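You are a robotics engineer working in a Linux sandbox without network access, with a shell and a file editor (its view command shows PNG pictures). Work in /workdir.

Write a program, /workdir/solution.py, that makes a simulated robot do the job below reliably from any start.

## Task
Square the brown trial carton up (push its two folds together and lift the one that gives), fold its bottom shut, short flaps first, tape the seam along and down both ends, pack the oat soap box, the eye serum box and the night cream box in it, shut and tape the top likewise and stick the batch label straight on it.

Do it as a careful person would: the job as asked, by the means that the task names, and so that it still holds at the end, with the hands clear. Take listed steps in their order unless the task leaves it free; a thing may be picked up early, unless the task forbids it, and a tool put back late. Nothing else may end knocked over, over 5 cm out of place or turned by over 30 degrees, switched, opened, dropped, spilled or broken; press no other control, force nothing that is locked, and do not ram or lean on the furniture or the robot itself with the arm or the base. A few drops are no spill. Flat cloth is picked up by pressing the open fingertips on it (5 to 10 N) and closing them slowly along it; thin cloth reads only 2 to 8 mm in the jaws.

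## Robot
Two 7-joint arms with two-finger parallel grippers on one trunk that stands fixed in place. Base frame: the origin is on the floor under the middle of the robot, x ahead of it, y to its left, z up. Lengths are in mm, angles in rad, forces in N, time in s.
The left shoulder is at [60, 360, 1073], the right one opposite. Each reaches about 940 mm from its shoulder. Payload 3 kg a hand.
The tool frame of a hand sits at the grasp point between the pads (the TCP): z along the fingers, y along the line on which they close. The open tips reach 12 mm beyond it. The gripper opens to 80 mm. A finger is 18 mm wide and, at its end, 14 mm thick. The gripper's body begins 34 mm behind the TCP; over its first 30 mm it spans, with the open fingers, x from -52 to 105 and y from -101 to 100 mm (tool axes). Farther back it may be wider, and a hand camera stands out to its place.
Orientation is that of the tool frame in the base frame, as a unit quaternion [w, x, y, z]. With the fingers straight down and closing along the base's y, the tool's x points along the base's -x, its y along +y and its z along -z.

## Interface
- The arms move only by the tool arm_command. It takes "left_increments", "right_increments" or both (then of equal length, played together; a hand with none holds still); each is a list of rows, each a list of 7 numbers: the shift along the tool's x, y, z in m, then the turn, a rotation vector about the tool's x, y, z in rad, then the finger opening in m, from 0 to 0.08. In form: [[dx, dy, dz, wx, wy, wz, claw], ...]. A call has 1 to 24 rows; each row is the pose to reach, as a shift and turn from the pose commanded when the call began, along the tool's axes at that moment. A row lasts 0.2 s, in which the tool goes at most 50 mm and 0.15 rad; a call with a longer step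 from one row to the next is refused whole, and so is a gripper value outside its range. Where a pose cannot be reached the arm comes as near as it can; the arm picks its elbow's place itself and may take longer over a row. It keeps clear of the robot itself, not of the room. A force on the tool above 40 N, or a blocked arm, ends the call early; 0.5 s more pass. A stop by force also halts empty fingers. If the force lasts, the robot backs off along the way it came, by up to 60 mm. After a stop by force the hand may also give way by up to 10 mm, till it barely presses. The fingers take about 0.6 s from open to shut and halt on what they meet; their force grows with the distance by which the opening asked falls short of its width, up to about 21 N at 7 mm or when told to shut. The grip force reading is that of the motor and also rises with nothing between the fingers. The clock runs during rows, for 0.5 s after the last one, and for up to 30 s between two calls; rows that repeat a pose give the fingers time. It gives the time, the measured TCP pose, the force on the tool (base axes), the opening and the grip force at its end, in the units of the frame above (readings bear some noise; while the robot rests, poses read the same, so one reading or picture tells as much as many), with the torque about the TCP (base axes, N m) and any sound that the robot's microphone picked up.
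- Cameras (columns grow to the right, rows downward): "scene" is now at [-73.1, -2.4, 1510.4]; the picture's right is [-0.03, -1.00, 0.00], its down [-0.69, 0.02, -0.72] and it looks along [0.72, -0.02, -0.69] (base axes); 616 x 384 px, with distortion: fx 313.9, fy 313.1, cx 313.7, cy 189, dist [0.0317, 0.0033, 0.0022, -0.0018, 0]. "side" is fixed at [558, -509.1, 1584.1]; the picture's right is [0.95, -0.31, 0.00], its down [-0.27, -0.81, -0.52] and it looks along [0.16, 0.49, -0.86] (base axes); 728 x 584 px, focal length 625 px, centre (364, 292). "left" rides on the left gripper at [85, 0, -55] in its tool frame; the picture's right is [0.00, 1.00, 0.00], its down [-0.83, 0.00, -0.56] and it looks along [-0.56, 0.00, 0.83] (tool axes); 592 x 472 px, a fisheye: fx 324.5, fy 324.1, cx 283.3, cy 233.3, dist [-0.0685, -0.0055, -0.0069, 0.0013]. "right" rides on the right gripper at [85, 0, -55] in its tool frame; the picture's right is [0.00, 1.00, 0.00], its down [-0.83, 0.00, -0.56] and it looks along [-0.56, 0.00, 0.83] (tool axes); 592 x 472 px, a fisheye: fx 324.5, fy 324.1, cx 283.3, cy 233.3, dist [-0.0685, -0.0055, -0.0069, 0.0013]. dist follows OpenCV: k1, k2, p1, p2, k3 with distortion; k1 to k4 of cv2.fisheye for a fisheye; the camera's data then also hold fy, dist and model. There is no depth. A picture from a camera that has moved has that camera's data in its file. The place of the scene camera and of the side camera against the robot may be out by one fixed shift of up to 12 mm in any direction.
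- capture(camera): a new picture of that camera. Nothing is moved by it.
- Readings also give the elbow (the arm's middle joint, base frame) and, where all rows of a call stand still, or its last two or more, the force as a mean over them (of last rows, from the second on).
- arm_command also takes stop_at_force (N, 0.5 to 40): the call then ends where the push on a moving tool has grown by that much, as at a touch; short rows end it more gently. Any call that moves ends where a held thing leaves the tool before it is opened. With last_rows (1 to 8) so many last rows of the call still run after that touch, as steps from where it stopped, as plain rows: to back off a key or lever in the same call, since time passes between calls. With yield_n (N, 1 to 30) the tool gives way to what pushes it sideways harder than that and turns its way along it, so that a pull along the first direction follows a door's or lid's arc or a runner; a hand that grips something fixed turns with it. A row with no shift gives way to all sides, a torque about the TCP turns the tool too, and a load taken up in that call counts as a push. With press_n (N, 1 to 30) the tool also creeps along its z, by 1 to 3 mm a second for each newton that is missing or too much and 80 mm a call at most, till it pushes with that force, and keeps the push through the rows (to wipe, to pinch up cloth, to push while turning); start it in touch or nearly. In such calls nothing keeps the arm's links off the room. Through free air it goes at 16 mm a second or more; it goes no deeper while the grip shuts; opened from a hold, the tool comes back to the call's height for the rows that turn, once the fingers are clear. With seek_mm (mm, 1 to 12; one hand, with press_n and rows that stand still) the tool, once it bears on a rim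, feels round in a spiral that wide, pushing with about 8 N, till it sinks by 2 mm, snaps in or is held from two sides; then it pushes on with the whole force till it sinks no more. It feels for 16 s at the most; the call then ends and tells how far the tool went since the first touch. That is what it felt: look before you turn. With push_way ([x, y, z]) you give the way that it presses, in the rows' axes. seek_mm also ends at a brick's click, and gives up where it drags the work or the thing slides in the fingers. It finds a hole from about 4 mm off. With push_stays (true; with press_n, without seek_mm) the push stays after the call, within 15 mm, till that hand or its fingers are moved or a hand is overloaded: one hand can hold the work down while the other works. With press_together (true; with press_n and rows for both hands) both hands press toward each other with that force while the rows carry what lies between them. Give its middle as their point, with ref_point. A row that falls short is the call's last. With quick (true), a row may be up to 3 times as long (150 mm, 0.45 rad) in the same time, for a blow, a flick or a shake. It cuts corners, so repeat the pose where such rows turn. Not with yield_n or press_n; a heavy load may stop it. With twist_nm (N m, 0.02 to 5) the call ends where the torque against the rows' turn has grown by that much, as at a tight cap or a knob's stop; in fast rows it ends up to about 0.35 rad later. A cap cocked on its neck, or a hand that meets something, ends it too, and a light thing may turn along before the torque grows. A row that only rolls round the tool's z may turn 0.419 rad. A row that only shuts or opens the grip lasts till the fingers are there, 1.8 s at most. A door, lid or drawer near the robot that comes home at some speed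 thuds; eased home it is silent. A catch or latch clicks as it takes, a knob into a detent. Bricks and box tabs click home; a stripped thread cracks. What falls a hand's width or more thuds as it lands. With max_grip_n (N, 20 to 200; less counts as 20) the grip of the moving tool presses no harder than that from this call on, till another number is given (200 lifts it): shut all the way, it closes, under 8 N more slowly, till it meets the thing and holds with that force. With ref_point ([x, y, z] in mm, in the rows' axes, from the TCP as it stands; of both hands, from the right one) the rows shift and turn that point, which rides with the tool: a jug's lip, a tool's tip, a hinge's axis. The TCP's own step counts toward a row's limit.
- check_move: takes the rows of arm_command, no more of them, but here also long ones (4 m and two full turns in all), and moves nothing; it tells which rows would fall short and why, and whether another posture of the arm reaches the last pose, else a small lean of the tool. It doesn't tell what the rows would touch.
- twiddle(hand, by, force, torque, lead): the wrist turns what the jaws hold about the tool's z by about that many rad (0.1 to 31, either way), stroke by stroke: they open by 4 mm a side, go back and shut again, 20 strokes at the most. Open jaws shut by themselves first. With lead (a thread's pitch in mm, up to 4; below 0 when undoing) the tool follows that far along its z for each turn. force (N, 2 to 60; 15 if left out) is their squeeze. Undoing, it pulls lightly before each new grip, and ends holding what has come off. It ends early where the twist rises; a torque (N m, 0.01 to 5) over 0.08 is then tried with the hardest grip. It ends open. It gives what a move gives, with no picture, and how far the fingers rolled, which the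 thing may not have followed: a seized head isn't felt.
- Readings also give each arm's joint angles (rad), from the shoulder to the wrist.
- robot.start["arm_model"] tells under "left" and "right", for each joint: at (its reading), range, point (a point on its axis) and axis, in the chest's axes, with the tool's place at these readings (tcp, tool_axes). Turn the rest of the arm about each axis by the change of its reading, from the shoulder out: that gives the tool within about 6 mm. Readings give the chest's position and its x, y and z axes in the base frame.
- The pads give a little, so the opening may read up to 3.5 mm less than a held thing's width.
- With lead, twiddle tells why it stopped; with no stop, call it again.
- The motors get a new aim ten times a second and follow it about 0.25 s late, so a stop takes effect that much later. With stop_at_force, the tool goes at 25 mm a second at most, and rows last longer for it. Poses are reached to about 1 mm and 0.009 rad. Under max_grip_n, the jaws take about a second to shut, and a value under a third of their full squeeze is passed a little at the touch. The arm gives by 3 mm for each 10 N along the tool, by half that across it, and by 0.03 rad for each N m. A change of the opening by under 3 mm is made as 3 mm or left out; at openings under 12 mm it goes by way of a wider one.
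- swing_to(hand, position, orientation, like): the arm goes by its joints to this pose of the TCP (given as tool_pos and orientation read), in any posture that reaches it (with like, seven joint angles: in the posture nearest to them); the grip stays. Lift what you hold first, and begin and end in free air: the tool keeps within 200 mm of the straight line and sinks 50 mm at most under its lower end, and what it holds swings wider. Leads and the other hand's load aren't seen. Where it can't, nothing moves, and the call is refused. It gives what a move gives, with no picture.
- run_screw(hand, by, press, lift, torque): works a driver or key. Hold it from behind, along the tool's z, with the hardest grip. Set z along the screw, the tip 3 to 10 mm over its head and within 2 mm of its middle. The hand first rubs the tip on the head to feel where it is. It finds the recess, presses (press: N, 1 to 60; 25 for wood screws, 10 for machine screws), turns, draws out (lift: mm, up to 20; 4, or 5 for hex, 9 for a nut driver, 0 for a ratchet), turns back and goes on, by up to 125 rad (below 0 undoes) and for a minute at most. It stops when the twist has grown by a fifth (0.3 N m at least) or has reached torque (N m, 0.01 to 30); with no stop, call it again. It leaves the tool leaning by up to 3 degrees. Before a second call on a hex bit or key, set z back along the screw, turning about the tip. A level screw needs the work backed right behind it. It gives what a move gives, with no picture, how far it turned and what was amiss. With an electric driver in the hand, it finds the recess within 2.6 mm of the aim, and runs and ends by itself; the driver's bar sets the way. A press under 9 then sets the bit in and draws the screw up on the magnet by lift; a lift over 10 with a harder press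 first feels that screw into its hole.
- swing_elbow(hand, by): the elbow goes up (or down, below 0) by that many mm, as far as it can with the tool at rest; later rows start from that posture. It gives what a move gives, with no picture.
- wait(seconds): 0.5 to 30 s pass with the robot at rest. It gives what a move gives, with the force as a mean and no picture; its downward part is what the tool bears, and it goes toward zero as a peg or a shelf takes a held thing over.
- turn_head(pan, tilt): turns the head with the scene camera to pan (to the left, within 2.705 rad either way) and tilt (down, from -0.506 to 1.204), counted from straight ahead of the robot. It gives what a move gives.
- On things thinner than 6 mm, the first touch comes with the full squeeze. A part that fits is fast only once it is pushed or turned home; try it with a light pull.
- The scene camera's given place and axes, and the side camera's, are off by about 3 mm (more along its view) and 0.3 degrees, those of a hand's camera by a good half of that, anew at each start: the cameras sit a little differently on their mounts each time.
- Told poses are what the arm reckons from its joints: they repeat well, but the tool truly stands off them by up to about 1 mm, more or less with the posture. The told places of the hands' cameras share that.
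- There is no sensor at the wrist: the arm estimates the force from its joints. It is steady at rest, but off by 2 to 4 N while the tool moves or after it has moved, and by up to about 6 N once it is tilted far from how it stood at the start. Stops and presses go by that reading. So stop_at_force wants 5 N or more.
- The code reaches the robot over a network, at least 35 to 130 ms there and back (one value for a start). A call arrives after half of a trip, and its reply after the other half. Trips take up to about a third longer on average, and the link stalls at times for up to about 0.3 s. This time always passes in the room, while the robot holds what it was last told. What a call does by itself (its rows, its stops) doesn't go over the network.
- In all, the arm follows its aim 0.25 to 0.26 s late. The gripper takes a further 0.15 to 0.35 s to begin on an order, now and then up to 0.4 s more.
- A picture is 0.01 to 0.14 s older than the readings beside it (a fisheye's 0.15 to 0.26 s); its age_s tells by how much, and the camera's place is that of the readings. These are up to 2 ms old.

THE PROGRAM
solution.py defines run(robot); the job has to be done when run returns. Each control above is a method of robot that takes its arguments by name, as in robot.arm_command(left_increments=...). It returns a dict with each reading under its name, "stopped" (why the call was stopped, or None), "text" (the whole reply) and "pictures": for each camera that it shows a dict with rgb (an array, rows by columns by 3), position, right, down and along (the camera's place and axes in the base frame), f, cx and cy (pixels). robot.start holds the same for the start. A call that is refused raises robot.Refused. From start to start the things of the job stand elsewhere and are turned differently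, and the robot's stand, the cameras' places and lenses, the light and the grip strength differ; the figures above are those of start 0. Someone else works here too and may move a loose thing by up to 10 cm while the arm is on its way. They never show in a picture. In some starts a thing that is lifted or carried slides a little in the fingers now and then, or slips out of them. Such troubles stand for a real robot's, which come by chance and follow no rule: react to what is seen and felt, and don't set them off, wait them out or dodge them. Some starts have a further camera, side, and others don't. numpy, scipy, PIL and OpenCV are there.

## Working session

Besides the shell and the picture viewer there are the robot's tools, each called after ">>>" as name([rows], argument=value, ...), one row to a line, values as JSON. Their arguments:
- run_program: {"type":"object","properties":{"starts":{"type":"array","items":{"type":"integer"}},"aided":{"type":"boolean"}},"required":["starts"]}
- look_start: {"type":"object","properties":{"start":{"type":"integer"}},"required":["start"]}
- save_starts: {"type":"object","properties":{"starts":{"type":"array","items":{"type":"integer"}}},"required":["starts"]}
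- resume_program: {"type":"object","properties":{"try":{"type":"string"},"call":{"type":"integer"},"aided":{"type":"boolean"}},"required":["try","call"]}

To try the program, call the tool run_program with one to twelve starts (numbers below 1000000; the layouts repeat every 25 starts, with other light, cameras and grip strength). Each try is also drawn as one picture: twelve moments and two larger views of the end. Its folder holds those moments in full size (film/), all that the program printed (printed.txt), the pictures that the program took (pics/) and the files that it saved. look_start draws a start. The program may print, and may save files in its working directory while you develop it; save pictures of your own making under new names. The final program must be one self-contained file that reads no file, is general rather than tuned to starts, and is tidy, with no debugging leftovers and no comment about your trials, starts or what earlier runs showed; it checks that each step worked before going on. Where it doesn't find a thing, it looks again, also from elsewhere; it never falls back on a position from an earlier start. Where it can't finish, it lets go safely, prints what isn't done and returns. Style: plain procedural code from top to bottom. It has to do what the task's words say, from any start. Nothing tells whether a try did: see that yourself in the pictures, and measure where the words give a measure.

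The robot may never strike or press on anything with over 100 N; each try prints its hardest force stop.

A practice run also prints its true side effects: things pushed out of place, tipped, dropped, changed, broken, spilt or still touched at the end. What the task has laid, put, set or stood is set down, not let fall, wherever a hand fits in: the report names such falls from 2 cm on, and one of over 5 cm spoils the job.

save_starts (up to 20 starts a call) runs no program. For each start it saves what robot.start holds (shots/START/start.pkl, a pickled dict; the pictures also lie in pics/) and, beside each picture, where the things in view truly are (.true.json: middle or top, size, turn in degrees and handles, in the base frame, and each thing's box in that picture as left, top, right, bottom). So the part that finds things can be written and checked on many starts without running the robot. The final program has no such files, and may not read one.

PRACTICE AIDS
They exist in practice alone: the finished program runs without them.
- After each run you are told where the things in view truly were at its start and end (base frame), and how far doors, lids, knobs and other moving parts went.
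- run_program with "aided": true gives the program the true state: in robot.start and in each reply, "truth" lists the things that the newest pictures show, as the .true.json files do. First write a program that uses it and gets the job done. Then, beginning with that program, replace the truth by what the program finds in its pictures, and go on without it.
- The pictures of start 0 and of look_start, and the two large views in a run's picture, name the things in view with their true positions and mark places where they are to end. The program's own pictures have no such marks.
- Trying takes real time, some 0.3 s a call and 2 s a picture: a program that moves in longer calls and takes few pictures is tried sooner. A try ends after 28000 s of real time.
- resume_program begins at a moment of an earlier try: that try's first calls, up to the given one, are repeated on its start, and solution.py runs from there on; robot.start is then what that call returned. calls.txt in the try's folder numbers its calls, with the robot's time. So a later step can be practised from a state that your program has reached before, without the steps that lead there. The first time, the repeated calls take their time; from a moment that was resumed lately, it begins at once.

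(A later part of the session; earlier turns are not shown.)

>>> resume_program(try="083_start104", call=110, aided=true)

```text
start 104: the program ran to its end; ended at 316 s after 46 calls; force stops 1, the hardest at 40 N; side effects: none; picture: runs/088_start104/film.png
truly, at the start (base frame, mm): oat soap box middle [752.0, -198.0, 745.0], turned 66.0 degrees; brown trial carton inside top [661.0, 310.0, 808.0], turned -104.0 degrees; eye serum box middle [802.0, -38.0, 747.0], turned 96.0 degrees; night cream box middle [671.0, -24.0, 750.0], turned 63.0 degrees; batch label middle [696.0, 505.0, 805.0], turned -94.0 degrees; brown trial carton right bottom flap middle [577.0, 140.0, 734.0], turned to -0.0 degrees (shut 90.0, open 0.0); brown trial carton right wall middle [659.0, 119.0, 734.0], turned to 2.0 degrees (shut 90.0, open 0.0); brown trial carton back bottom flap middle [582.0, 175.0, 741.0], turned to 0.0 degrees (shut 90.0, open 0.0); brown trial carton back wall middle [668.0, 154.0, 741.0], turned to 178.0 degrees (shut 90.0, open 0.0); brown trial carton right top flap middle [742.0, 99.0, 734.0], turned to -0.0 degrees (shut 90.0, open 0.0); brown trial carton back top flap middle [754.0, 132.0, 741.0], turned to 0.0 degrees (shut 90.0, open 0.0); brown trial carton front bottom flap middle [618.0, 321.0, 732.0], turned to 0.0 degrees (shut 90.0, open 0.0); brown trial carton left bottom flap middle [630.0, 354.0, 738.0], turned to 0.0 degrees (shut 90.0, open 0.0); brown trial carton left wall middle [713.0, 333.0, 738.0], turned to 2.0 degrees (shut 90.0, open 0.0); label feeder middle [722.0, 503.0, 767.0], turned -94.0 degrees
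truly, at the end (base frame, mm): brown trial carton middle [628.0, 122.0, 856.0], turned -90.0 degrees; oat soap box middle [616.0, -303.0, 745.0], turned 6.0 degrees; brown trial carton inside top [705.0, 122.0, 901.0], turned -90.0 degrees; eye serum box middle [804.0, -303.0, 747.0], turned 4.0 degrees; night cream box middle [705.0, -302.0, 750.0], turned 5.0 degrees; batch label middle [696.0, 505.0, 805.0], turned -94.0 degrees; brown trial carton front bottom flap middle [628.0, 122.0, 945.0], turned to 0.0 degrees (shut 90.0, open 0.0); brown trial carton left bottom flap middle [705.0, 234.0, 941.0], turned to 0.9 degrees (shut 90.0, open 0.0); brown trial carton right bottom flap middle [705.0, 11.0, 941.0], turned to 0.5 degrees (shut 90.0, open 0.0); brown trial carton back bottom flap middle [782.0, 123.0, 945.0], turned to 0.4 degrees (shut 90.0, open 0.0); brown trial carton left wall middle [705.0, 235.0, 856.0], turned to 90.3 degrees (shut 90.0, open 0.0); label feeder middle [722.0, 503.0, 767.0], turned -94.0 degrees; brown trial carton right wall middle [705.0, 11.0, 856.0], turned to 90.3 degrees (shut 90.0, open 0.0); brown trial carton back wall middle [782.0, 123.0, 856.0], turned to 89.7 degrees (shut 90.0, open 0.0); brown trial carton left top flap middle [705.0, 234.0, 772.0], turned to 0.3 degrees (shut 90.0, open 0.0)
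truly, parts that move: brown trial carton right bottom flap turns from 90 (shut) to 0 (open) degrees: -0 at the start, -0 to 0.5 on the way, 0.5 at the end; brown trial carton right wall turns from 90 (shut) to 0 (open) degrees: 2 at the start, 2 to 135 on the way, 90.3 at the end; brown trial carton back bottom flap turns from 90 (shut) to 0 (open) degrees: 0 at the start, 0 to 0.4 on the way, 0.4 at the end; brown trial carton back wall turns from 90 (shut) to 0 (open) degrees: 178 at the start, 45 to 178 on the way, 89.7 at the end; brown trial carton right top flap turns from 90 (shut) to 0 (open) degrees: -0 at the start, -0 to 0.9 on the way, 0.9 at the end; brown trial carton back top flap turns from 90 (shut) to 0 (open) degrees: 0 at the start, -0.8 to 0 on the way, -0.8 at the end; brown trial carton front bottom flap turns from 90 (shut) to 0 (open) degrees: 0 at the start, -0.4 to 1.4 on the way, 0 at the end; brown trial carton left bottom flap turns from 90 (shut) to 0 (open) degrees: 0 at the start, -1.2 to 0.9 on the way, 0.9 at the end
The carton is packed, taped and labelled.
END @156 t=315.5 real=118
```

```bash
cd /workdir/src && cat e_tape.py g_label.py; cat /workdir/brief
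```

```text
# ---------------------------------------------------------------- the tape gun

def find_left(what, locate, near):
    """Looks for the gun or the label with the left hand: where it is expected, where the head sees it, elsewhere."""
    for near in [near, "head", *[vec(x, S["edge"] + y, TABLE) for y in (1020, 880) for x in (720, 620)]]:
        if isinstance(near, str):
            rest("left")
            near = (locate(snapshot("scene")) or [None])[0]
        found = None if near is None else locate(look_down("left", near, 980))
        if found:
            return found
    raise RuntimeError(f"the {what} was not found")


def find_label():
    S["label"] = find_left("batch label", locate_label, S.get("label", [None])[0])
    p, yaw = S["label"]
    S["feeder"] = level(p + 14 * heading(yaw), TABLE), yaw, (144, 118, FEEDER_TOP - TABLE)
    return p, yaw


def find_gun():
    S["gun"] = find_left("tape gun", locate_gun, S.get("gun", [None])[0])
    return S["gun"]


def on_handle(gun, z, tilt=COCKED):
    return level(gun[0], z), facing(gun[1] + 180, tilt)


def holds_gun():
    return 17 < gap("left") < 27


def drag_gun(goal):
    """Nips the top of the gun's handle, with the hand above the feeder, and draws the gun over the table."""
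    travel("left", on_handle(S["gun"], TABLE + 130, 0), 930, claw=44)
    feel("left", on_handle(S["gun"], TABLE + 48)[0])
    attempt({"left": [S["aim"]["left"]]}, claw=0)
    show("nip", "left")  #DEV
    if 15 < gap("left") < 38 and not attempt({"left": [on_handle(goal, S["aim"]["left"][0][2], 0)]}, step=6, turn=0.04):
        S["gun"] = goal
    move("left", claw=44)
    shift("left", 50 * UP, step=20)


def gun_room(gun):
    """The room that the gun, and the hand deep on its handle, have to the feeder and the carton."""
    p, r = on_handle(gun, TABLE + TIP, 0)
    points = np.vstack([hand_points(on_handle(gun, p[2]), 40), p + lattice(-203, -30, -45, 80, -30, 10) @ r.T])
    return room(points, [S["feeder"], (*S["carton"], (LENGTH, WIDTH, 230))])


def free_place(gun):
    """The nearest place of the gun in which the hand gets down round its handle."""
    for _, x, y in sorted((np.hypot(x, y), x, y) for x in range(-150, 151, 10) for y in range(-150, 151, 10)):
        place = gun[0] + vec(x, y, 0), gun[1]
        further = place[0] + 15 * unit(place[0] - shoulder("left")), gun[1]
        if place[0][0] > S["front"] + 60 and in_reach("left", on_handle(further, TABLE + TIP)) and gun_room(place) > 14:
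            return place
    raise RuntimeError("there is no room for the hand round the tape gun's handle")


def gun_ready():
    """The way from above the table to where the gun waits, upright and clear of the carton."""
    return [(vec(690, 460, 1050), facing(190)), (vec(690, 340, 1110), axes(-Y, UP + 0.5 * X))]


def lift_gun(gun):
    """Shuts the hand on the handle and lifts the gun a little. Tells whether it holds."""
    for claw in (28, 19, 0):
        attempt({"left": [S["aim"]["left"]]}, claw=claw)
    return holds_gun() and not attempt({"left": [on_handle(gun, TABLE + 40)]}, step=6) and holds_gun()


def take_gun():
    """Takes the gun deep in the left hand, with the palm on its handle."""
    find_label()
    for _ in range(6):
        gun = find_gun()
        S.setdefault("gun home", gun)
        grasp = on_handle(gun, TABLE + TIP + 1.7)
        if gun_room(gun) < 6 or not in_reach("left", grasp):
            drag_gun(free_place(gun))
            continue
        travel("left", on_handle(gun, TABLE + 90), 930, claw=40)
        if not feel("left", grasp[0] + 6 * UP):
            attempt({"left": [grasp]}, step=1.2)
            show("deep", "left")  #DEV
            if lift_gun(gun):
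                S["held"]["left"], S["cocked"] = "gun", COCKED
                gun_in_hand()  #DEV
                follow({"left": [on_handle(gun, 900)]}, step=12)
                if DROP: return  #DEV
                return follow({"left": route("left", gun_ready()[0], 1000) + gun_ready()[1:]}, step=30, turn=0.1)
        move("left", claw=40)
        move("left", *on_handle(gun, TABLE + 100), step=20)
    raise RuntimeError("the tape gun could not be picked up")


def lay_gun_down():
    """Lays the gun down near where it was at first, but with room for the hand."""
    gun = S["gun"] = free_place(S["gun home"])
    high = [drawn_in("left", (level(p, 1200), r)) for p, r in (S["aim"]["left"], gun_ready()[1])]
    follow({"left": [*high, *gun_ready()[::-1], on_handle(gun, 900), on_handle(gun, TABLE + 100)]}, step=30, turn=0.1)
    follow({"left": [on_handle(gun, TABLE + 35)]}, step=12)
    attempt({"left": [on_handle(gun, TABLE + TIP + 2.6)]}, step=2)
    move("left", claw=40)
    S["held"]["left"] = None
    shift("left", 90 * UP, step=20)


def return_gun():
    """Draws the gun back to where it lay at first."""
    home = S["gun home"]
    for _ in range(4):
        p, yaw = find_gun()
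        if np.linalg.norm(p - home[0]) < 20 and abs(wrap(yaw - home[1])) < 8:
            return
        drag_gun((home[0] + 6 * heading(home[1] + 90), home[1]))
    raise RuntimeError("the tape gun is not back in its place")


# ---------------------------------------------------------------- taping

def on_carton(along, across, z):
    """A point given along and across the seam, from the carton's middle."""
    middle, yaw = S["carton"]
    return level(middle + along * heading(yaw) + across * heading(yaw + 90), z)


def rolling(along, z, lean, twist=0.0, askew=0.0):
    """The pose that has the axle of the gun's roller over the seam and the gun leaning ahead by an angle.

    The hand leans by twist more than the gun, which so is pried round in the jaws and pressed against a wall.
    With the gun a little askew to the seam, the wrist can twist further.
    """
    ahead = heading(S["carton"][1] + askew)
    r = axes(np.cross(ahead, UP), ahead * sin(lean) + UP * cos(lean))
    return on_carton(along, 0, z) - r @ ROLLER, r @ turned(UP, -SAG * sin(lean) - twist) @ turned(Y, -S["cocked"])


def astride(z):
    """The pose that has the open right fingertips on both long flaps, at the near end of the seam."""
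    return by_tip(on_carton(-78, 0, z), facing(S["carton"][1] + 180, 8))


def at_the_side(z):
    """The pose that has the right fingertips near the hinge of the right flap, with the hand clear of the gun."""
    return by_tip(on_carton(0, -57, z), facing(S["carton"][1] - 100, 45))


def roll(*stops, step=5):
    """Takes the roller through stops, each as for rolling(), as near as the arm reaches."""
    why = attempt({"left": [rolling(*stop) for stop in stops]}, step=step, turn=0.1)
    roller()  #DEV
    need(why in (None, "out of reach"), f"the tape gun was stopped ({why})")
    need(15 < gap("left") < 36, "the tape gun left the hand")


def roller_held_up():
    """By how much the roller is kept from the height asked, which tells how hard it presses."""
    is_at, asked = [p + r @ ROLLER for p, r in (measured("left"), S["aim"]["left"])]
    return is_at[2] - asked[2]


def leverage():
    """The moment in N m with which the gun tries to turn in the jaws."""
    return vec(*S["last"]["left_moment"]) @ measured("left")[1][:, 2]


def pry(along, z, lean, askew, moment, most):
    """Twists the hand till the roller presses on a wall with that moment, or the jaws or the wrist near their end."""
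    idle = leverage()
    for twist in np.sign(moment) * np.arange(2, most + 1, 2):
        roll((along, z, lean, twist, askew))
        if gap("left") > 28.5 or (leverage() - idle) / moment > 1 or S["last"]["left_joint angles"][6] > 2.02:
            break
    return twist


def roll_to_far_end(top, most):
    """Rolls on over the edge and down the far wall, and raises the handle there till the blade cuts.

    The hand twists by most at the most to press the roller on that wall.
    """
    wall, askew = END + 17, 10
    roll((END - 6, top + 3, 41), step=7)
    roll((END + 34, top + 6, 49), (END + 36, top - 14, 55, 0, askew))
    twist = pry(wall, top - 14, 55, askew, 0.75, most)
    roll((wall, top - LEG, 55, twist, askew), step=4)
    peek()  #DEV
    S["sounds"] = []
    for lean in range(46, 21, -4):
        roll((wall, top - LEG, lean, twist, askew))
        if "snap" in S["sounds"]:
            break
    roll((wall + 14, top - LEG, lean, 0, askew), (END + 36, top - LEG + 10, 35), (END + 36, top + 60, 35), step=12)
    need("snap" in S["sounds"], "the tape was not cut")
    gun_in_hand()  #DEV


def touch_seam(top):
    """Presses the roller on the seam. Returns the height of the carton's top as the gun in the hand feels it.

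    Where the tape does not take, the gun has swung aside in the jaws, and the hand tries other leans.
    """
    for S["cocked"] in COCKED + vec(1.5, 5, -2, -5.5):
        roll((25, top + 22, 45), step=10)
        gun_in_hand()  #DEV
        S["sounds"] = []
        for z in np.arange(top + 12, top - 9, -4):
            roll((25, z, 45), step=4)
            if roller_held_up() > 2.5:
                break
        felt = z + roller_held_up() - 12
        roll((29, felt + 6, 45), step=4)
        if "rip" in S["sounds"]:
            return felt
        roll((25, top + 22, 45), step=10)
    raise RuntimeError("the tape does not take")


def tack_flaps(top):
    """Holds the long flaps down and tapes the far half of the seam, so that they stay shut by themselves.

    Returns the height of the carton's top as the gun feels it.
    """
    travel("right", astride(top + 90), top + 150, claw=70)
    follow({"right": [astride(top + 60), astride(top - 10)]}, step=8)
    show("hold", "right"); peek()  #DEV
    need(measured("right")[0][2] < top + TIP + 6, "the long flaps do not go down")
    p, r = rolling(25, top + 50, 45)
    follow({"left": [(p + 120 * heading(S["carton"][1] + 83) + 60 * UP, r), (p, r)]}, turn=0.1)
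    felt = touch_seam(top)
    roll_to_far_end(felt, 2)
    S["flaps"] = SHUT
    follow({"right": [astride(top + 50)]}, step=15)
    peek("tacked")  #DEV
    return felt


def tape_seam(top, felt):
    """Runs one strip up the near wall, along the seam and down the far wall."""
    travel("right", at_the_side(top + 50), top + 70, claw=0)
    follow({"right": [at_the_side(top - 5)]}, step=8)
    show("side", "right"); peek()  #DEV
    S["sounds"] = []  #DEV
    roll((0, felt + 60, 10), (-END - 28, felt + 50, 10), step=40)
    roll((-END - 24, felt - LEG, 15), step=15)
    twist = pry(-END - 13, felt - LEG, 15, 0, -0.8, 12)
    roll((-END - 13, felt - 3, 15, twist), step=4)
    roll((-END - 12, felt - 3, 15), (-END - 12, felt + 15, 18), (-END + 6, felt + 17, 41))
    roll((-END + 10, felt + 8, 41), (0, felt + 6, 41))
    peek()  #DEV
    roll_to_far_end(felt, 16)
    follow({"right": [at_the_side(top + 50)]}, step=15)


def taped(hinge):
    """Looks at the seam and at both ends. Tells whether tape lies all along them."""
    find_carton(hinge, SHUT)
    yaw = S["carton"][1]
    good = tape_shows(snapshot("right"), on_carton(0, 0, hinge + 1.5), heading(yaw + 90), heading(yaw), END - 10)
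    for hand, side in (("right", -1), ("left", 1)):
        picture = look_from(hand, on_carton(side * 225, side * 100, hinge + 100), yaw + 128 - 90 * side, 14)
        good &= tape_shows(picture, on_carton(side * END, 0, hinge - 24), heading(yaw + 90), UP, 16)
        rest(hand)
    return good


def tape_shut(hinge):
    top = hinge + 1.5
    place_for_work(hinge, S["flaps"])
    take_gun()
    find_carton(hinge, S["flaps"])
    need(stands_at(work_place(), SLANT), "the carton has left its place")
    tape_seam(top, tack_flaps(top))
    lay_gun_down()
    rest(*HANDS)
    need(taped(hinge), "tape is missing on the seam or on an end")


# ---------------------------------------------------------------- the label

def pointing(p, way, pitch):
    """The pose that has the pads one above the other, sloping down by pitch toward an azimuth.

    The fingers come in slantwise from the left, since the wrist cannot bend straight ahead.
    """
    return p, axes(heading(way) * cos(pitch) - UP * sin(pitch), heading(way - 90)) @ turned(Y, 28)


def at_feeder(back, up):
    """A pose of the left hand, given from the free end of the label on the feeder."""
    p, yaw = S["label"]
    return pointing(p - (53 + back) * heading(yaw) + up * UP, yaw, 35)


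def take_label():
    """Pinches the label's free end and peels it off the feeder."""
    S["label"] = locate_label(look_from("left", level(find_label()[0], 1050))) or S["label"]
    rest("left")
    travel("left", at_feeder(40, 60), 930, claw=24, turn=0.1)
    follow({"left": [at_feeder(25, 10)]}, step=15)
    follow({"left": [at_feeder(10, 6), at_feeder(0, 1)]}, step=4)
    move("left", *at_feeder(0, 11), claw=0)
    S["held"]["left"] = "label"
    show("shut", "left")  #DEV
    follow({"left": [at_feeder(2, 16), at_feeder(6, 24), at_feeder(11, 48), at_feeder(16, 78)]}, step=4)
    follow({"left": [at_feeder(16, 150)]}, step=12)


def put_label_back():
    travel("left", at_feeder(-60, 130), 975, step=25, turn=0.08)
    follow({"left": [at_feeder(-60, 100), at_feeder(-25, 75), at_feeder(0, 26)]}, step=8)
    move("left", claw=24)
    S["held"]["left"] = None
    follow({"left": [at_feeder(40, 40), at_feeder(40, 130)]}, step=8)


def label_in_hand():
    """By what angle the label hangs askew in the left hand and how far aside it is held; None if it does not show."""
    p, yaw = S["aim"]["left"][0], S["carton"][1]
    down = -heading(yaw) * cos(55) - UP * sin(55)
    picture = look_from("right", p + 60 * down + 260 * np.cross(heading(yaw + 90), down), yaw + 180, 21)
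    print(true("batch label"), p)  #DEV
    view = chart(picture, p + 58 * down, heading(yaw + 90), down, (70, 34), 1.0)
    rows = [(24 + k, (cells[0] + cells[-1]) / 2 - 70) for k, cells in enumerate(map(np.flatnonzero, tinted(view, "white")))
            if len(cells) and 68 < cells[-1] - cells[0] < 86]
    if len(rows) < 40:
        return None
    slope, aside = np.polyfit(*zip(*rows), 1)
    print("    label in hand", len(rows), np.degrees(np.arctan(slope)), aside)  #DEV
    return np.degrees(np.arctan(slope)), aside


def dab(along, across, top, tilt=0.0):
    """Presses the right fingertips on the top of the carton."""
    p, r = by_tip(on_carton(along, across, top + 9 * sin(tilt)), facing(S["carton"][1] + 180, tilt))
    move("right", p + 12 * UP, r, step=20)
    need(feel("right", p - 8 * UP, 7), "the top of the carton was not met")


def lay_label(top):
    """Rolls the label down on the near long flap, from its hanging end on, and holds it there while letting go."""
    def at(lift, up=0.0, askew=0.0, aside=0.0):
        p, r = pointing(on_carton(-29 + 76 * cos(lift), LABEL_OUT - aside, top + 25 + 76 * sin(lift) + up), S["carton"][1] + 180, 45)
        return p, r @ turned(Y, -askew)
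    if not S["held"]["left"]:
        take_label()
    find_carton(top - 1.5, SHUT)
    rest("right")
    travel("left", at(53, 30), 975, step=25, turn=0.08)
    pause(1.5)
    hanging = label_in_hand()
    if hanging is None:
        S["held"]["left"] = None
    need(hanging, "the label is not in the hand")
    follow({"left": [at(53, 30, *hanging), at(53, 0, *hanging)]}, step=6)
    follow({"left": [at(lift, 0, *hanging) for lift in range(52, -1, -4)]}, step=4)
    show("laid", "left")  #DEV
    travel("right", by_tip(on_carton(-75, LABEL_OUT, top + 40), facing(S["carton"][1] + 180, 25)), 930, claw=36)
    dab(-38, LABEL_OUT, top, 25)
    shift("right", -7 * UP, step=4)
    move("left", claw=12)
    S["held"]["left"] = None
    follow({"left": [drawn_back(S["aim"]["left"], 35)]}, step=3)
    follow({"left": [drawn_back(S["aim"]["left"], 100)]})
    show("away"); peek("away", "scene"); print(true("batch label"))  #DEV
    shift("right", 60 * UP, step=20)
    rest("left")


def label_on_carton(top):
    """The label's place along and across the seam, and the angle between its length and the seam."""
    find_carton(top - 1.5, SHUT)
    middle, yaw = S["carton"]
    found = label_in(chart(snapshot("right"), level(middle, top), X, Y, (95, 130), 1.0), yaw + 180)
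    need(found, "the label does not lie flat on the carton")
    return *((found[0] - middle) @ turned(UP, yaw))[:2], wrap(found[1] - yaw, 180)


def press_label(top):
    """Presses the label down from end to end."""
    place_in_the_open(top - 1.5)
    along, across, _ = label_on_carton(top)
    travel("right", by_tip(on_carton(along - 46, across, top + 30), facing(S["carton"][1] + 180)), 930, claw=30)
    for more in range(-46, 47, 23):
        dab(along + more, across, top)
        shift("right", 12 * UP)
    along, across, askew = label_on_carton(top)
    print("    label", along, across, askew)  #DEV
    need(abs(askew) < 5 and abs(across) < 44 and abs(along) < 50, "the label does not lie straight on the carton")
#!/bin/bash
# short log of runs matching $1
for d in /workdir/runs/$1*; do echo "== $(basename $d)"; grep -E "^STEP|TROUBLE|!!|\*\*|DEV EXC|Error|Stopped|could not|^END|    label |The carton is" $d/log.txt | awk '/^STEP/{s=$2" "$(NF-1)" "$NF; next}{if(s){printf "[%s] ",s; s=""}; print}' | cut -c1-${2:-190}; done
```

```bash
cd /workdir/src && PEEK=0 ./mk.py dev ''
```

```text
(no output)
```

>>> run_program(starts=[0,101,203,104,105,207,208,209,210,211,215,216], aided=true)

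```text
start 0: the program ran to its end; ended at 1508 s after 678 calls; force stops 0; side effects: none; picture: runs/089_start0/film.png
truly, at the start (base frame, mm): brown trial carton middle [735.0, 105.0, 732.0], turned -90.0 degrees; oat soap box middle [609.0, -346.0, 745.0], turned 164.0 degrees; brown trial carton inside top [690.0, 105.0, 808.0], turned -90.0 degrees; eye serum box middle [826.0, -206.0, 747.0], turned -142.0 degrees; night cream box middle [751.0, -374.0, 750.0], turned -60.0 degrees; batch label middle [675.0, 315.0, 805.0], turned -90.0 degrees; label feeder middle [701.0, 315.0, 767.0], turned -90.0 degrees; brown trial carton left bottom flap middle [650.0, 140.0, 738.0], turned to 0.0 degrees (shut 90.0, open 0.0); brown trial carton left wall middle [735.0, 140.0, 738.0], turned to 2.0 degrees (shut 90.0, open 0.0); brown trial carton front bottom flap middle [646.0, 105.0, 732.0], turned to 0.0 degrees (shut 90.0, open 0.0); blue tape gun middle [764.0, 469.0, 759.0], turned 10.0 degrees; brown trial carton left top flap middle [820.0, 140.0, 738.0], turned to 0.0 degrees (shut 90.0, open 0.0); brown trial carton right bottom flap middle [650.0, -80.0, 734.0], turned to -0.0 degrees (shut 90.0, open 0.0); brown trial carton back bottom flap middle [646.0, -45.0, 741.0], turned to 0.0 degrees (shut 90.0, open 0.0); brown trial carton front top flap middle [824.0, 105.0, 732.0], turned to 0.0 degrees (shut 90.0, open 0.0); brown trial carton right wall middle [735.0, -80.0, 734.0], turned to 2.0 degrees (shut 90.0, open 0.0)
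truly, at the end (base frame, mm): brown trial carton middle [783.0, -40.0, 782.0], turned -91.0 degrees; oat soap box middle [674.0, -40.0, 748.0], turned 1.0 degrees; brown trial carton inside top [707.0, -39.0, 738.0], turned -91.0 degrees; eye serum box middle [683.0, -40.0, 786.0], turned 0.0 degrees; night cream box middle [752.0, -40.0, 754.0], turned -90.0 degrees; batch label middle [676.0, -37.0, 835.0], turned -180.0 degrees; label feeder middle [701.0, 315.0, 767.0], turned -90.0 degrees; blue tape gun middle [763.0, 476.0, 759.0], turned 11.0 degrees; brown trial carton right top flap middle [705.0, -114.0, 829.0], turned to 89.9 degrees (shut 90.0, open 0.0); brown trial carton right wall middle [705.0, -152.0, 782.0], turned to 89.1 degrees (shut 90.0, open 0.0)
truly, parts that move: brown trial carton left bottom flap turns from 90 (shut) to 0 (open) degrees: 0 at the start, 0 to 150.2 on the way, 89.7 at the end; brown trial carton left wall turns from 90 (shut) to 0 (open) degrees: 2 at the start, 2 to 135 on the way, 89.1 at the end; brown trial carton front bottom flap turns from 90 (shut) to 0 (open) degrees: 0 at the start, -77.1 to 90.3 on the way, 90 at the end; brown trial carton left top flap turns from 90 (shut) to 0 (open) degrees: 0 at the start, 0 to 153.1 on the way, 89.9 at the end; brown trial carton right bottom flap turns from 90 (shut) to 0 (open) degrees: -0 at the start, -0 to 153.5 on the way, 89.7 at the end; brown trial carton back bottom flap turns from 90 (shut) to 0 (open) degrees: 0 at the start, -74.9 to 90.3 on the way, 90 at the end; brown trial carton front top flap turns from 90 (shut) to 0 (open) degrees: 0 at the start, -74 to 90.3 on the way, 90.2 at the end; brown trial carton right wall turns from 90 (shut) to 0 (open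) degrees: 2 at the start, 2 to 135 on the way, 89.1 at the end
The carton is packed, taped and labelled.
END @678 t=1508.1 real=1804

start 101: the program ran to its end; ended at 1529 s after 685 calls; force stops 0; side effects: none; picture: runs/089_start101/film.png
truly, at the start (base frame, mm): brown trial carton middle [677.0, 213.0, 732.0], turned -71.0 degrees; oat soap box middle [753.0, -102.0, 745.0], turned 145.0 degrees; brown trial carton inside top [635.0, 199.0, 808.0], turned -71.0 degrees; eye serum box middle [587.0, -90.0, 747.0], turned -91.0 degrees; night cream box middle [623.0, -197.0, 750.0], turned 135.0 degrees; batch label middle [651.0, 448.0, 805.0], turned -82.0 degrees; brown trial carton left bottom flap middle [585.0, 220.0, 738.0], turned to 0.0 degrees (shut 90.0, open 0.0); label feeder middle [677.0, 452.0, 767.0], turned -82.0 degrees; brown trial carton back bottom flap middle [641.0, 43.0, 741.0], turned to 0.0 degrees (shut 90.0, open 0.0); brown trial carton left wall middle [666.0, 247.0, 738.0], turned to 2.0 degrees (shut 90.0, open 0.0); brown trial carton front bottom flap middle [593.0, 185.0, 732.0], turned to 0.0 degrees (shut 90.0, open 0.0); brown trial carton left top flap middle [746.0, 274.0, 738.0], turned to 0.0 degrees (shut 90.0, open 0.0); brown trial carton back wall middle [725.0, 71.0, 741.0], turned to 178.0 degrees (shut 90.0, open 0.0); brown trial carton front top flap middle [761.0, 242.0, 732.0], turned to 0.0 degrees (shut 90.0, open 0.0)
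truly, at the end (base frame, mm): brown trial carton middle [782.0, -1.0, 782.0], turned -92.0 degrees; oat soap box middle [673.0, -1.0, 748.0], turned 180.0 degrees; brown trial carton inside top [705.0, 1.0, 738.0], turned -92.0 degrees; eye serum box middle [683.0, 0.0, 786.0], turned 0.0 degrees; night cream box middle [750.0, -1.0, 753.0], turned 90.0 degrees; batch label middle [676.0, 1.0, 835.0], turned 179.0 degrees; label feeder middle [677.0, 452.0, 767.0], turned -82.0 degrees
truly, parts that move: brown trial carton left bottom flap turns from 90 (shut) to 0 (open) degrees: 0 at the start, 0 to 149.6 on the way, 89.7 at the end; brown trial carton back bottom flap turns from 90 (shut) to 0 (open) degrees: 0 at the start, -74.8 to 90.3 on the way, 90 at the end; brown trial carton left wall turns from 90 (shut) to 0 (open) degrees: 2 at the start, 2 to 135 on the way, 88.5 at the end; brown trial carton front bottom flap turns from 90 (shut) to 0 (open) degrees: 0 at the start, -76.1 to 90.3 on the way, 90 at the end; brown trial carton left top flap turns from 90 (shut) to 0 (open) degrees: 0 at the start, 0 to 150.2 on the way, 89.9 at the end; brown trial carton back wall turns from 90 (shut) to 0 (open) degrees: 178 at the start, 45 to 178 on the way, 91.5 at the end; brown trial carton front top flap turns from 90 (shut) to 0 (open) degrees: 0 at the start, -74.3 to 90.3 on the way, 90.2 at the end; brown trial carton back top flap turns from 90 (shut) to 0 (open) degrees: 0 at the start, -75.4 to 90.3 on the way, 90.2 at the end
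The carton is packed, taped and labelled.
END @685 t=1528.9 real=1832

start 203: the program ran to its end; ended at 1789 s after 777 calls; force stops 1, the hardest at 45 N; side effects: none; picture: runs/089_start203/film.png
truly, at the start (base frame, mm): oat soap box middle [664.0, -316.0, 745.0], turned 43.0 degrees; brown trial carton inside top [677.0, 139.0, 808.0], turned -88.0 degrees; eye serum box middle [795.0, -206.0, 747.0], turned 50.0 degrees; night cream box middle [770.0, -316.0, 750.0], turned -54.0 degrees; batch label middle [725.0, 349.0, 805.0], turned -87.0 degrees; brown trial carton right bottom flap middle [642.0, -47.0, 734.0], turned to -0.0 degrees (shut 90.0, open 0.0); brown trial carton back bottom flap middle [637.0, -12.0, 741.0], turned to 0.0 degrees (shut 90.0, open 0.0); brown trial carton right wall middle [727.0, -45.0, 734.0], turned to 2.0 degrees (shut 90.0, open 0.0); brown trial carton back wall middle [726.0, -10.0, 741.0], turned to 178.0 degrees (shut 90.0, open 0.0); label feeder middle [751.0, 350.0, 767.0], turned -87.0 degrees; brown trial carton left bottom flap middle [636.0, 173.0, 738.0], turned to 0.0 degrees (shut 90.0, open 0.0); brown trial carton front bottom flap middle [633.0, 138.0, 732.0], turned to 0.0 degrees (shut 90.0, open 0.0); brown trial carton right top flap middle [812.0, -42.0, 734.0], turned to -0.0 degrees (shut 90.0, open 0.0); brown trial carton left wall middle [721.0, 175.0, 738.0], turned to 2.0 degrees (shut 90.0, open 0.0); brown trial carton back top flap middle [815.0, -7.0, 741.0], turned to 0.0 degrees (shut 90.0, open 0.0); brown trial carton left top flap middle [806.0, 178.0, 738.0], turned to 0.0 degrees (shut 90.0, open 0.0)
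truly, at the end (base frame, mm): brown trial carton middle [783.0, 0.0, 782.0], turned -91.0 degrees; oat soap box middle [675.0, 1.0, 748.0], turned -180.0 degrees; brown trial carton inside top [706.0, 1.0, 738.0], turned -91.0 degrees; eye serum box middle [684.0, 1.0, 786.0], turned -179.0 degrees; night cream box middle [752.0, 2.0, 754.0], turned -90.0 degrees; batch label middle [675.0, 5.0, 835.0], turned 179.0 degrees; label feeder middle [750.0, 351.0, 767.0], turned -87.0 degrees
truly, parts that move: brown trial carton right bottom flap turns from 90 (shut) to 0 (open) degrees: -0 at the start, -0 to 156.2 on the way, 89.7 at the end; brown trial carton back bottom flap turns from 90 (shut) to 0 (open) degrees: 0 at the start, -74.8 to 90.4 on the way, 90 at the end; brown trial carton right wall turns from 90 (shut) to 0 (open) degrees: 2 at the start, 2 to 135 on the way, 89 at the end; brown trial carton back wall turns from 90 (shut) to 0 (open) degrees: 178 at the start, 45 to 178 on the way, 91 at the end; brown trial carton left bottom flap turns from 90 (shut) to 0 (open) degrees: 0 at the start, 0 to 147.6 on the way, 89.7 at the end; brown trial carton front bottom flap turns from 90 (shut) to 0 (open) degrees: 0 at the start, -75.9 to 90.4 on the way, 90 at the end; brown trial carton right top flap turns from 90 (shut) to 0 (open) degrees: -0 at the start, -0 to 149.6 on the way, 89.9 at the end; brown trial carton left wall turns from 90 (shut) to 0 (open) degrees: 2 at the start, 2 to 135 on the way, 89 at the end
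The carton is packed, taped and labelled.
END @777 t=1788.8 real=2174

start 104: the program ran to its end; ended at 278 s after 217 calls; force stops 0; side effects: none; picture: runs/089_start104/film.png
truly, at the start (base frame, mm): oat soap box middle [752.0, -198.0, 745.0], turned 66.0 degrees; brown trial carton inside top [661.0, 310.0, 808.0], turned -104.0 degrees; eye serum box middle [802.0, -38.0, 747.0], turned 96.0 degrees; night cream box middle [671.0, -24.0, 750.0], turned 63.0 degrees; batch label middle [696.0, 505.0, 805.0], turned -94.0 degrees; brown trial carton right bottom flap middle [577.0, 140.0, 734.0], turned to -0.0 degrees (shut 90.0, open 0.0); brown trial carton right wall middle [659.0, 119.0, 734.0], turned to 2.0 degrees (shut 90.0, open 0.0); brown trial carton back bottom flap middle [582.0, 175.0, 741.0], turned to 0.0 degrees (shut 90.0, open 0.0); brown trial carton back wall middle [668.0, 154.0, 741.0], turned to 178.0 degrees (shut 90.0, open 0.0); brown trial carton right top flap middle [742.0, 99.0, 734.0], turned to -0.0 degrees (shut 90.0, open 0.0); brown trial carton back top flap middle [754.0, 132.0, 741.0], turned to 0.0 degrees (shut 90.0, open 0.0); brown trial carton front bottom flap middle [618.0, 321.0, 732.0], turned to 0.0 degrees (shut 90.0, open 0.0); brown trial carton left bottom flap middle [630.0, 354.0, 738.0], turned to 0.0 degrees (shut 90.0, open 0.0); brown trial carton left wall middle [713.0, 333.0, 738.0], turned to 2.0 degrees (shut 90.0, open 0.0); label feeder middle [722.0, 503.0, 767.0], turned -94.0 degrees
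truly, at the end (base frame, mm): oat soap box middle [618.0, -303.0, 745.0], turned 6.0 degrees; brown trial carton inside top [661.0, 310.0, 808.0], turned -104.0 degrees; eye serum box middle [841.0, 35.0, 747.0], turned 95.0 degrees; night cream box middle [708.0, -302.0, 750.0], turned 5.0 degrees; batch label middle [696.0, 505.0, 805.0], turned -94.0 degrees; brown trial carton left bottom flap middle [630.0, 354.0, 738.0], turned to 0.0 degrees (shut 90.0, open 0.0); brown trial carton front bottom flap middle [618.0, 321.0, 732.0], turned to 0.0 degrees (shut 90.0, open 0.0); label feeder middle [722.0, 503.0, 767.0], turned -94.0 degrees; brown trial carton left wall middle [713.0, 333.0, 738.0], turned to 2.0 degrees (shut 90.0, open 0.0); brown trial carton back bottom flap middle [582.0, 175.0, 741.0], turned to 0.0 degrees (shut 90.0, open 0.0)
truly, parts that move: brown trial carton right bottom flap turns from 90 (shut) to 0 (open) degrees: -0 at the start, -0 to -0 on the way, -0 at the end; brown trial carton right wall turns from 90 (shut) to 0 (open) degrees: 2 at the start, 2 to 2 on the way, 2 at the end; brown trial carton back bottom flap turns from 90 (shut) to 0 (open) degrees: 0 at the start, 0 to 0 on the way, 0 at the end; brown trial carton back wall turns from 90 (shut) to 0 (open) degrees: 178 at the start, 178 to 178 on the way, 178 at the end; brown trial carton right top flap turns from 90 (shut) to 0 (open) degrees: -0 at the start, -0 to -0 on the way, -0 at the end; brown trial carton back top flap turns from 90 (shut) to 0 (open) degrees: 0 at the start, 0 to 0 on the way, 0 at the end; brown trial carton front bottom flap turns from 90 (shut) to 0 (open) degrees: 0 at the start, 0 to 0 on the way, 0 at the end; brown trial carton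 left bottom flap turns from 90 (shut) to 0 (open) degrees: 0 at the start, 0 to 0 on the way, 0 at the end
Stopped: the boxes could not be set aside. Not done: set the boxes aside, square the carton, turn it bottom up, open out its bottom, fold the bottom shut, tape the bottom, slide the carton clear, turnEND @217 t=277.5 real=313

start 105: the program ran to its end; ended at 1641 s after 721 calls; force stops 1, the hardest at 46 N; side effects: none; picture: runs/089_start105/film.png
truly, at the start (base frame, mm): brown trial carton middle [682.0, 85.0, 732.0], turned -76.0 degrees; oat soap box middle [796.0, -222.0, 745.0], turned 121.0 degrees; brown trial carton inside top [639.0, 75.0, 808.0], turned -76.0 degrees; eye serum box middle [794.0, -347.0, 747.0], turned -157.0 degrees; night cream box middle [609.0, -287.0, 750.0], turned 179.0 degrees; batch label middle [678.0, 305.0, 805.0], turned -94.0 degrees; brown trial carton left bottom flap middle [592.0, 100.0, 738.0], turned to 0.0 degrees (shut 90.0, open 0.0); brown trial carton front bottom flap middle [596.0, 65.0, 732.0], turned to 0.0 degrees (shut 90.0, open 0.0); brown trial carton left wall middle [674.0, 119.0, 738.0], turned to 2.0 degrees (shut 90.0, open 0.0); label feeder middle [704.0, 303.0, 767.0], turned -94.0 degrees; brown trial carton left top flap middle [757.0, 139.0, 738.0], turned to 0.0 degrees (shut 90.0, open 0.0); brown trial carton front top flap middle [769.0, 106.0, 732.0], turned to 0.0 degrees (shut 90.0, open 0.0); brown trial carton back bottom flap middle [631.0, -81.0, 741.0], turned to 0.0 degrees (shut 90.0, open 0.0); brown trial carton back wall middle [717.0, -60.0, 741.0], turned to 178.0 degrees (shut 90.0, open 0.0); brown trial carton back top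 flap middle [804.0, -40.0, 741.0], turned to 0.0 degrees (shut 90.0, open 0.0)
truly, at the end (base frame, mm): brown trial carton middle [782.0, -21.0, 782.0], turned -92.0 degrees; oat soap box middle [672.0, -21.0, 748.0], turned 180.0 degrees; brown trial carton inside top [705.0, -18.0, 738.0], turned -92.0 degrees; eye serum box middle [683.0, -20.0, 793.0], turned -2.0 degrees; batch label middle [675.0, -16.0, 835.0], turned 179.0 degrees; label feeder middle [704.0, 303.0, 767.0], turned -94.0 degrees; blue tape gun middle [762.0, 478.0, 759.0], turned 10.0 degrees
truly, parts that move: brown trial carton left bottom flap turns from 90 (shut) to 0 (open) degrees: 0 at the start, 0 to 149.8 on the way, 89.7 at the end; brown trial carton front bottom flap turns from 90 (shut) to 0 (open) degrees: 0 at the start, -76.3 to 90.3 on the way, 90 at the end; brown trial carton left wall turns from 90 (shut) to 0 (open) degrees: 2 at the start, 2 to 135 on the way, 88 at the end; brown trial carton left top flap turns from 90 (shut) to 0 (open) degrees: 0 at the start, 0 to 150.1 on the way, 89.9 at the end; brown trial carton front top flap turns from 90 (shut) to 0 (open) degrees: 0 at the start, -74 to 90.3 on the way, 90.3 at the end; brown trial carton back bottom flap turns from 90 (shut) to 0 (open) degrees: 0 at the start, -74.4 to 90.4 on the way, 90 at the end; brown trial carton back wall turns from 90 (shut) to 0 (open) degrees: 178 at the start, 45 to 178 on the way, 92 at the end; brown trial carton back top flap turns from 90 (shut) to 0 (open) degrees: 0 at the start, -74.9 to 90.3 on the way, 90.2 at the end
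The carton is packed, taped and labelled.
END @721 t=1641.4 real=1928

start 207: the program ran to its end; ended at 1510 s after 660 calls; force stops 0; side effects: none; picture: runs/089_start207/film.png
truly, at the start (base frame, mm): brown trial carton middle [714.0, 209.0, 732.0], turned -89.0 degrees; oat soap box middle [626.0, -234.0, 745.0], turned -31.0 degrees; brown trial carton inside top [669.0, 208.0, 808.0], turned -89.0 degrees; eye serum box middle [840.0, -170.0, 747.0], turned -99.0 degrees; night cream box middle [629.0, -118.0, 750.0], turned -146.0 degrees; batch label middle [713.0, 453.0, 805.0], turned -94.0 degrees; brown trial carton left bottom flap middle [628.0, 242.0, 738.0], turned to 0.0 degrees (shut 90.0, open 0.0); brown trial carton front bottom flap middle [625.0, 207.0, 732.0], turned to 0.0 degrees (shut 90.0, open 0.0); brown trial carton right bottom flap middle [633.0, 22.0, 734.0], turned to -0.0 degrees (shut 90.0, open 0.0); brown trial carton back bottom flap middle [628.0, 57.0, 741.0], turned to 0.0 degrees (shut 90.0, open 0.0); brown trial carton left wall middle [713.0, 244.0, 738.0], turned to 2.0 degrees (shut 90.0, open 0.0); label feeder middle [739.0, 451.0, 767.0], turned -94.0 degrees; brown trial carton back wall middle [717.0, 59.0, 741.0], turned to 178.0 degrees (shut 90.0, open 0.0); brown trial carton back top flap middle [806.0, 61.0, 741.0], turned to 0.0 degrees (shut 90.0, open 0.0)
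truly, at the end (base frame, mm): brown trial carton middle [784.0, 0.0, 782.0], turned -91.0 degrees; oat soap box middle [674.0, -2.0, 748.0], turned 178.0 degrees; brown trial carton inside top [707.0, 2.0, 738.0], turned -91.0 degrees; eye serum box middle [684.0, 1.0, 786.0], turned -1.0 degrees; night cream box middle [753.0, 0.0, 753.0], turned 180.0 degrees; batch label middle [676.0, 1.0, 835.0], turned 179.0 degrees; label feeder middle [739.0, 451.0, 767.0], turned -94.0 degrees
truly, parts that move: brown trial carton left bottom flap turns from 90 (shut) to 0 (open) degrees: 0 at the start, 0 to 150.9 on the way, 89.7 at the end; brown trial carton front bottom flap turns from 90 (shut) to 0 (open) degrees: 0 at the start, -76.1 to 90.3 on the way, 90 at the end; brown trial carton right bottom flap turns from 90 (shut) to 0 (open) degrees: -0 at the start, -0 to 153.9 on the way, 89.7 at the end; brown trial carton back bottom flap turns from 90 (shut) to 0 (open) degrees: 0 at the start, -74.2 to 90.3 on the way, 90 at the end; brown trial carton left wall turns from 90 (shut) to 0 (open) degrees: 2 at the start, 2 to 135 on the way, 88.6 at the end; brown trial carton back wall turns from 90 (shut) to 0 (open) degrees: 178 at the start, 45 to 178 on the way, 91.4 at the end; brown trial carton back top flap turns from 90 (shut) to 0 (open) degrees: 0 at the start, -75.5 to 90.3 on the way, 90.2 at the end; brown trial carton right wall turns from 90 (shut) to 0 (open) degrees: 2 at the start, 2 to 135 on the way, 88.6 at the end
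The carton is packed, taped and labelled.
END @660 t=1510.1 real=1828

start 208: the program ran to its end; ended at 1608 s after 683 calls; force stops 0; side effects: none; picture: runs/089_start208/film.png
truly, at the start (base frame, mm): oat soap box middle [692.0, -361.0, 745.0], turned 23.0 degrees; brown trial carton inside top [690.0, 155.0, 808.0], turned -90.0 degrees; eye serum box middle [720.0, -165.0, 747.0], turned 89.0 degrees; night cream box middle [816.0, -144.0, 750.0], turned 92.0 degrees; batch label middle [675.0, 365.0, 805.0], turned -90.0 degrees; label feeder middle [701.0, 365.0, 767.0], turned -90.0 degrees; brown trial carton left bottom flap middle [650.0, 190.0, 738.0], turned to 0.0 degrees (shut 90.0, open 0.0); brown trial carton front bottom flap middle [646.0, 155.0, 732.0], turned to 0.0 degrees (shut 90.0, open 0.0); brown trial carton left wall middle [735.0, 190.0, 738.0], turned to 2.0 degrees (shut 90.0, open 0.0); brown trial carton left top flap middle [820.0, 190.0, 738.0], turned to 0.0 degrees (shut 90.0, open 0.0); brown trial carton front top flap middle [824.0, 155.0, 732.0], turned to 0.0 degrees (shut 90.0, open 0.0); brown trial carton back bottom flap middle [646.0, 5.0, 741.0], turned to 0.0 degrees (shut 90.0, open 0.0); blue tape gun middle [764.0, 519.0, 759.0], turned 10.0 degrees; brown trial carton back wall middle [735.0, 5.0, 741.0], turned to 178.0 degrees (shut 90.0, open 0.0); brown trial carton back top flap middle [824.0, 5.0, 741.0], turned to 0.0 degrees (shut 90.0, open 0.0)
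truly, at the end (base frame, mm): brown trial carton middle [784.0, 0.0, 782.0], turned -90.0 degrees; oat soap box middle [673.0, -2.0, 748.0], turned 180.0 degrees; brown trial carton inside top [707.0, 0.0, 738.0], turned -90.0 degrees; eye serum box middle [684.0, -1.0, 786.0], turned 180.0 degrees; night cream box middle [753.0, -1.0, 753.0], turned 0.0 degrees; batch label middle [676.0, 1.0, 835.0], turned 180.0 degrees; label feeder middle [700.0, 365.0, 767.0], turned -90.0 degrees; blue tape gun middle [762.0, 526.0, 759.0], turned 11.0 degrees
truly, parts that move: brown trial carton left bottom flap turns from 90 (shut) to 0 (open) degrees: 0 at the start, 0 to 149 on the way, 89.7 at the end; brown trial carton front bottom flap turns from 90 (shut) to 0 (open) degrees: 0 at the start, -76.7 to 90.3 on the way, 90 at the end; brown trial carton left wall turns from 90 (shut) to 0 (open) degrees: 2 at the start, 2 to 135 on the way, 89.5 at the end; brown trial carton left top flap turns from 90 (shut) to 0 (open) degrees: 0 at the start, 0 to 146.7 on the way, 90 at the end; brown trial carton front top flap turns from 90 (shut) to 0 (open) degrees: 0 at the start, -74.7 to 90.4 on the way, 90.3 at the end; brown trial carton back bottom flap turns from 90 (shut) to 0 (open) degrees: 0 at the start, -75.2 to 90.4 on the way, 90 at the end; brown trial carton back wall turns from 90 (shut) to 0 (open) degrees: 178 at the start, 45 to 178 on the way, 90.5 at the end; brown trial carton back top flap turns from 90 (shut) to 0 (open) degrees: 0 at the start, -76.1 to 90.4 on the way, 90.3 at the end
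The carton is packed, taped and labelled.
END @682 t=1608.2 real=1886

start 209: the program ran to its end; ended at 1540 s after 680 calls; force stops 0; side effects: none; picture: runs/089_start209/film.png
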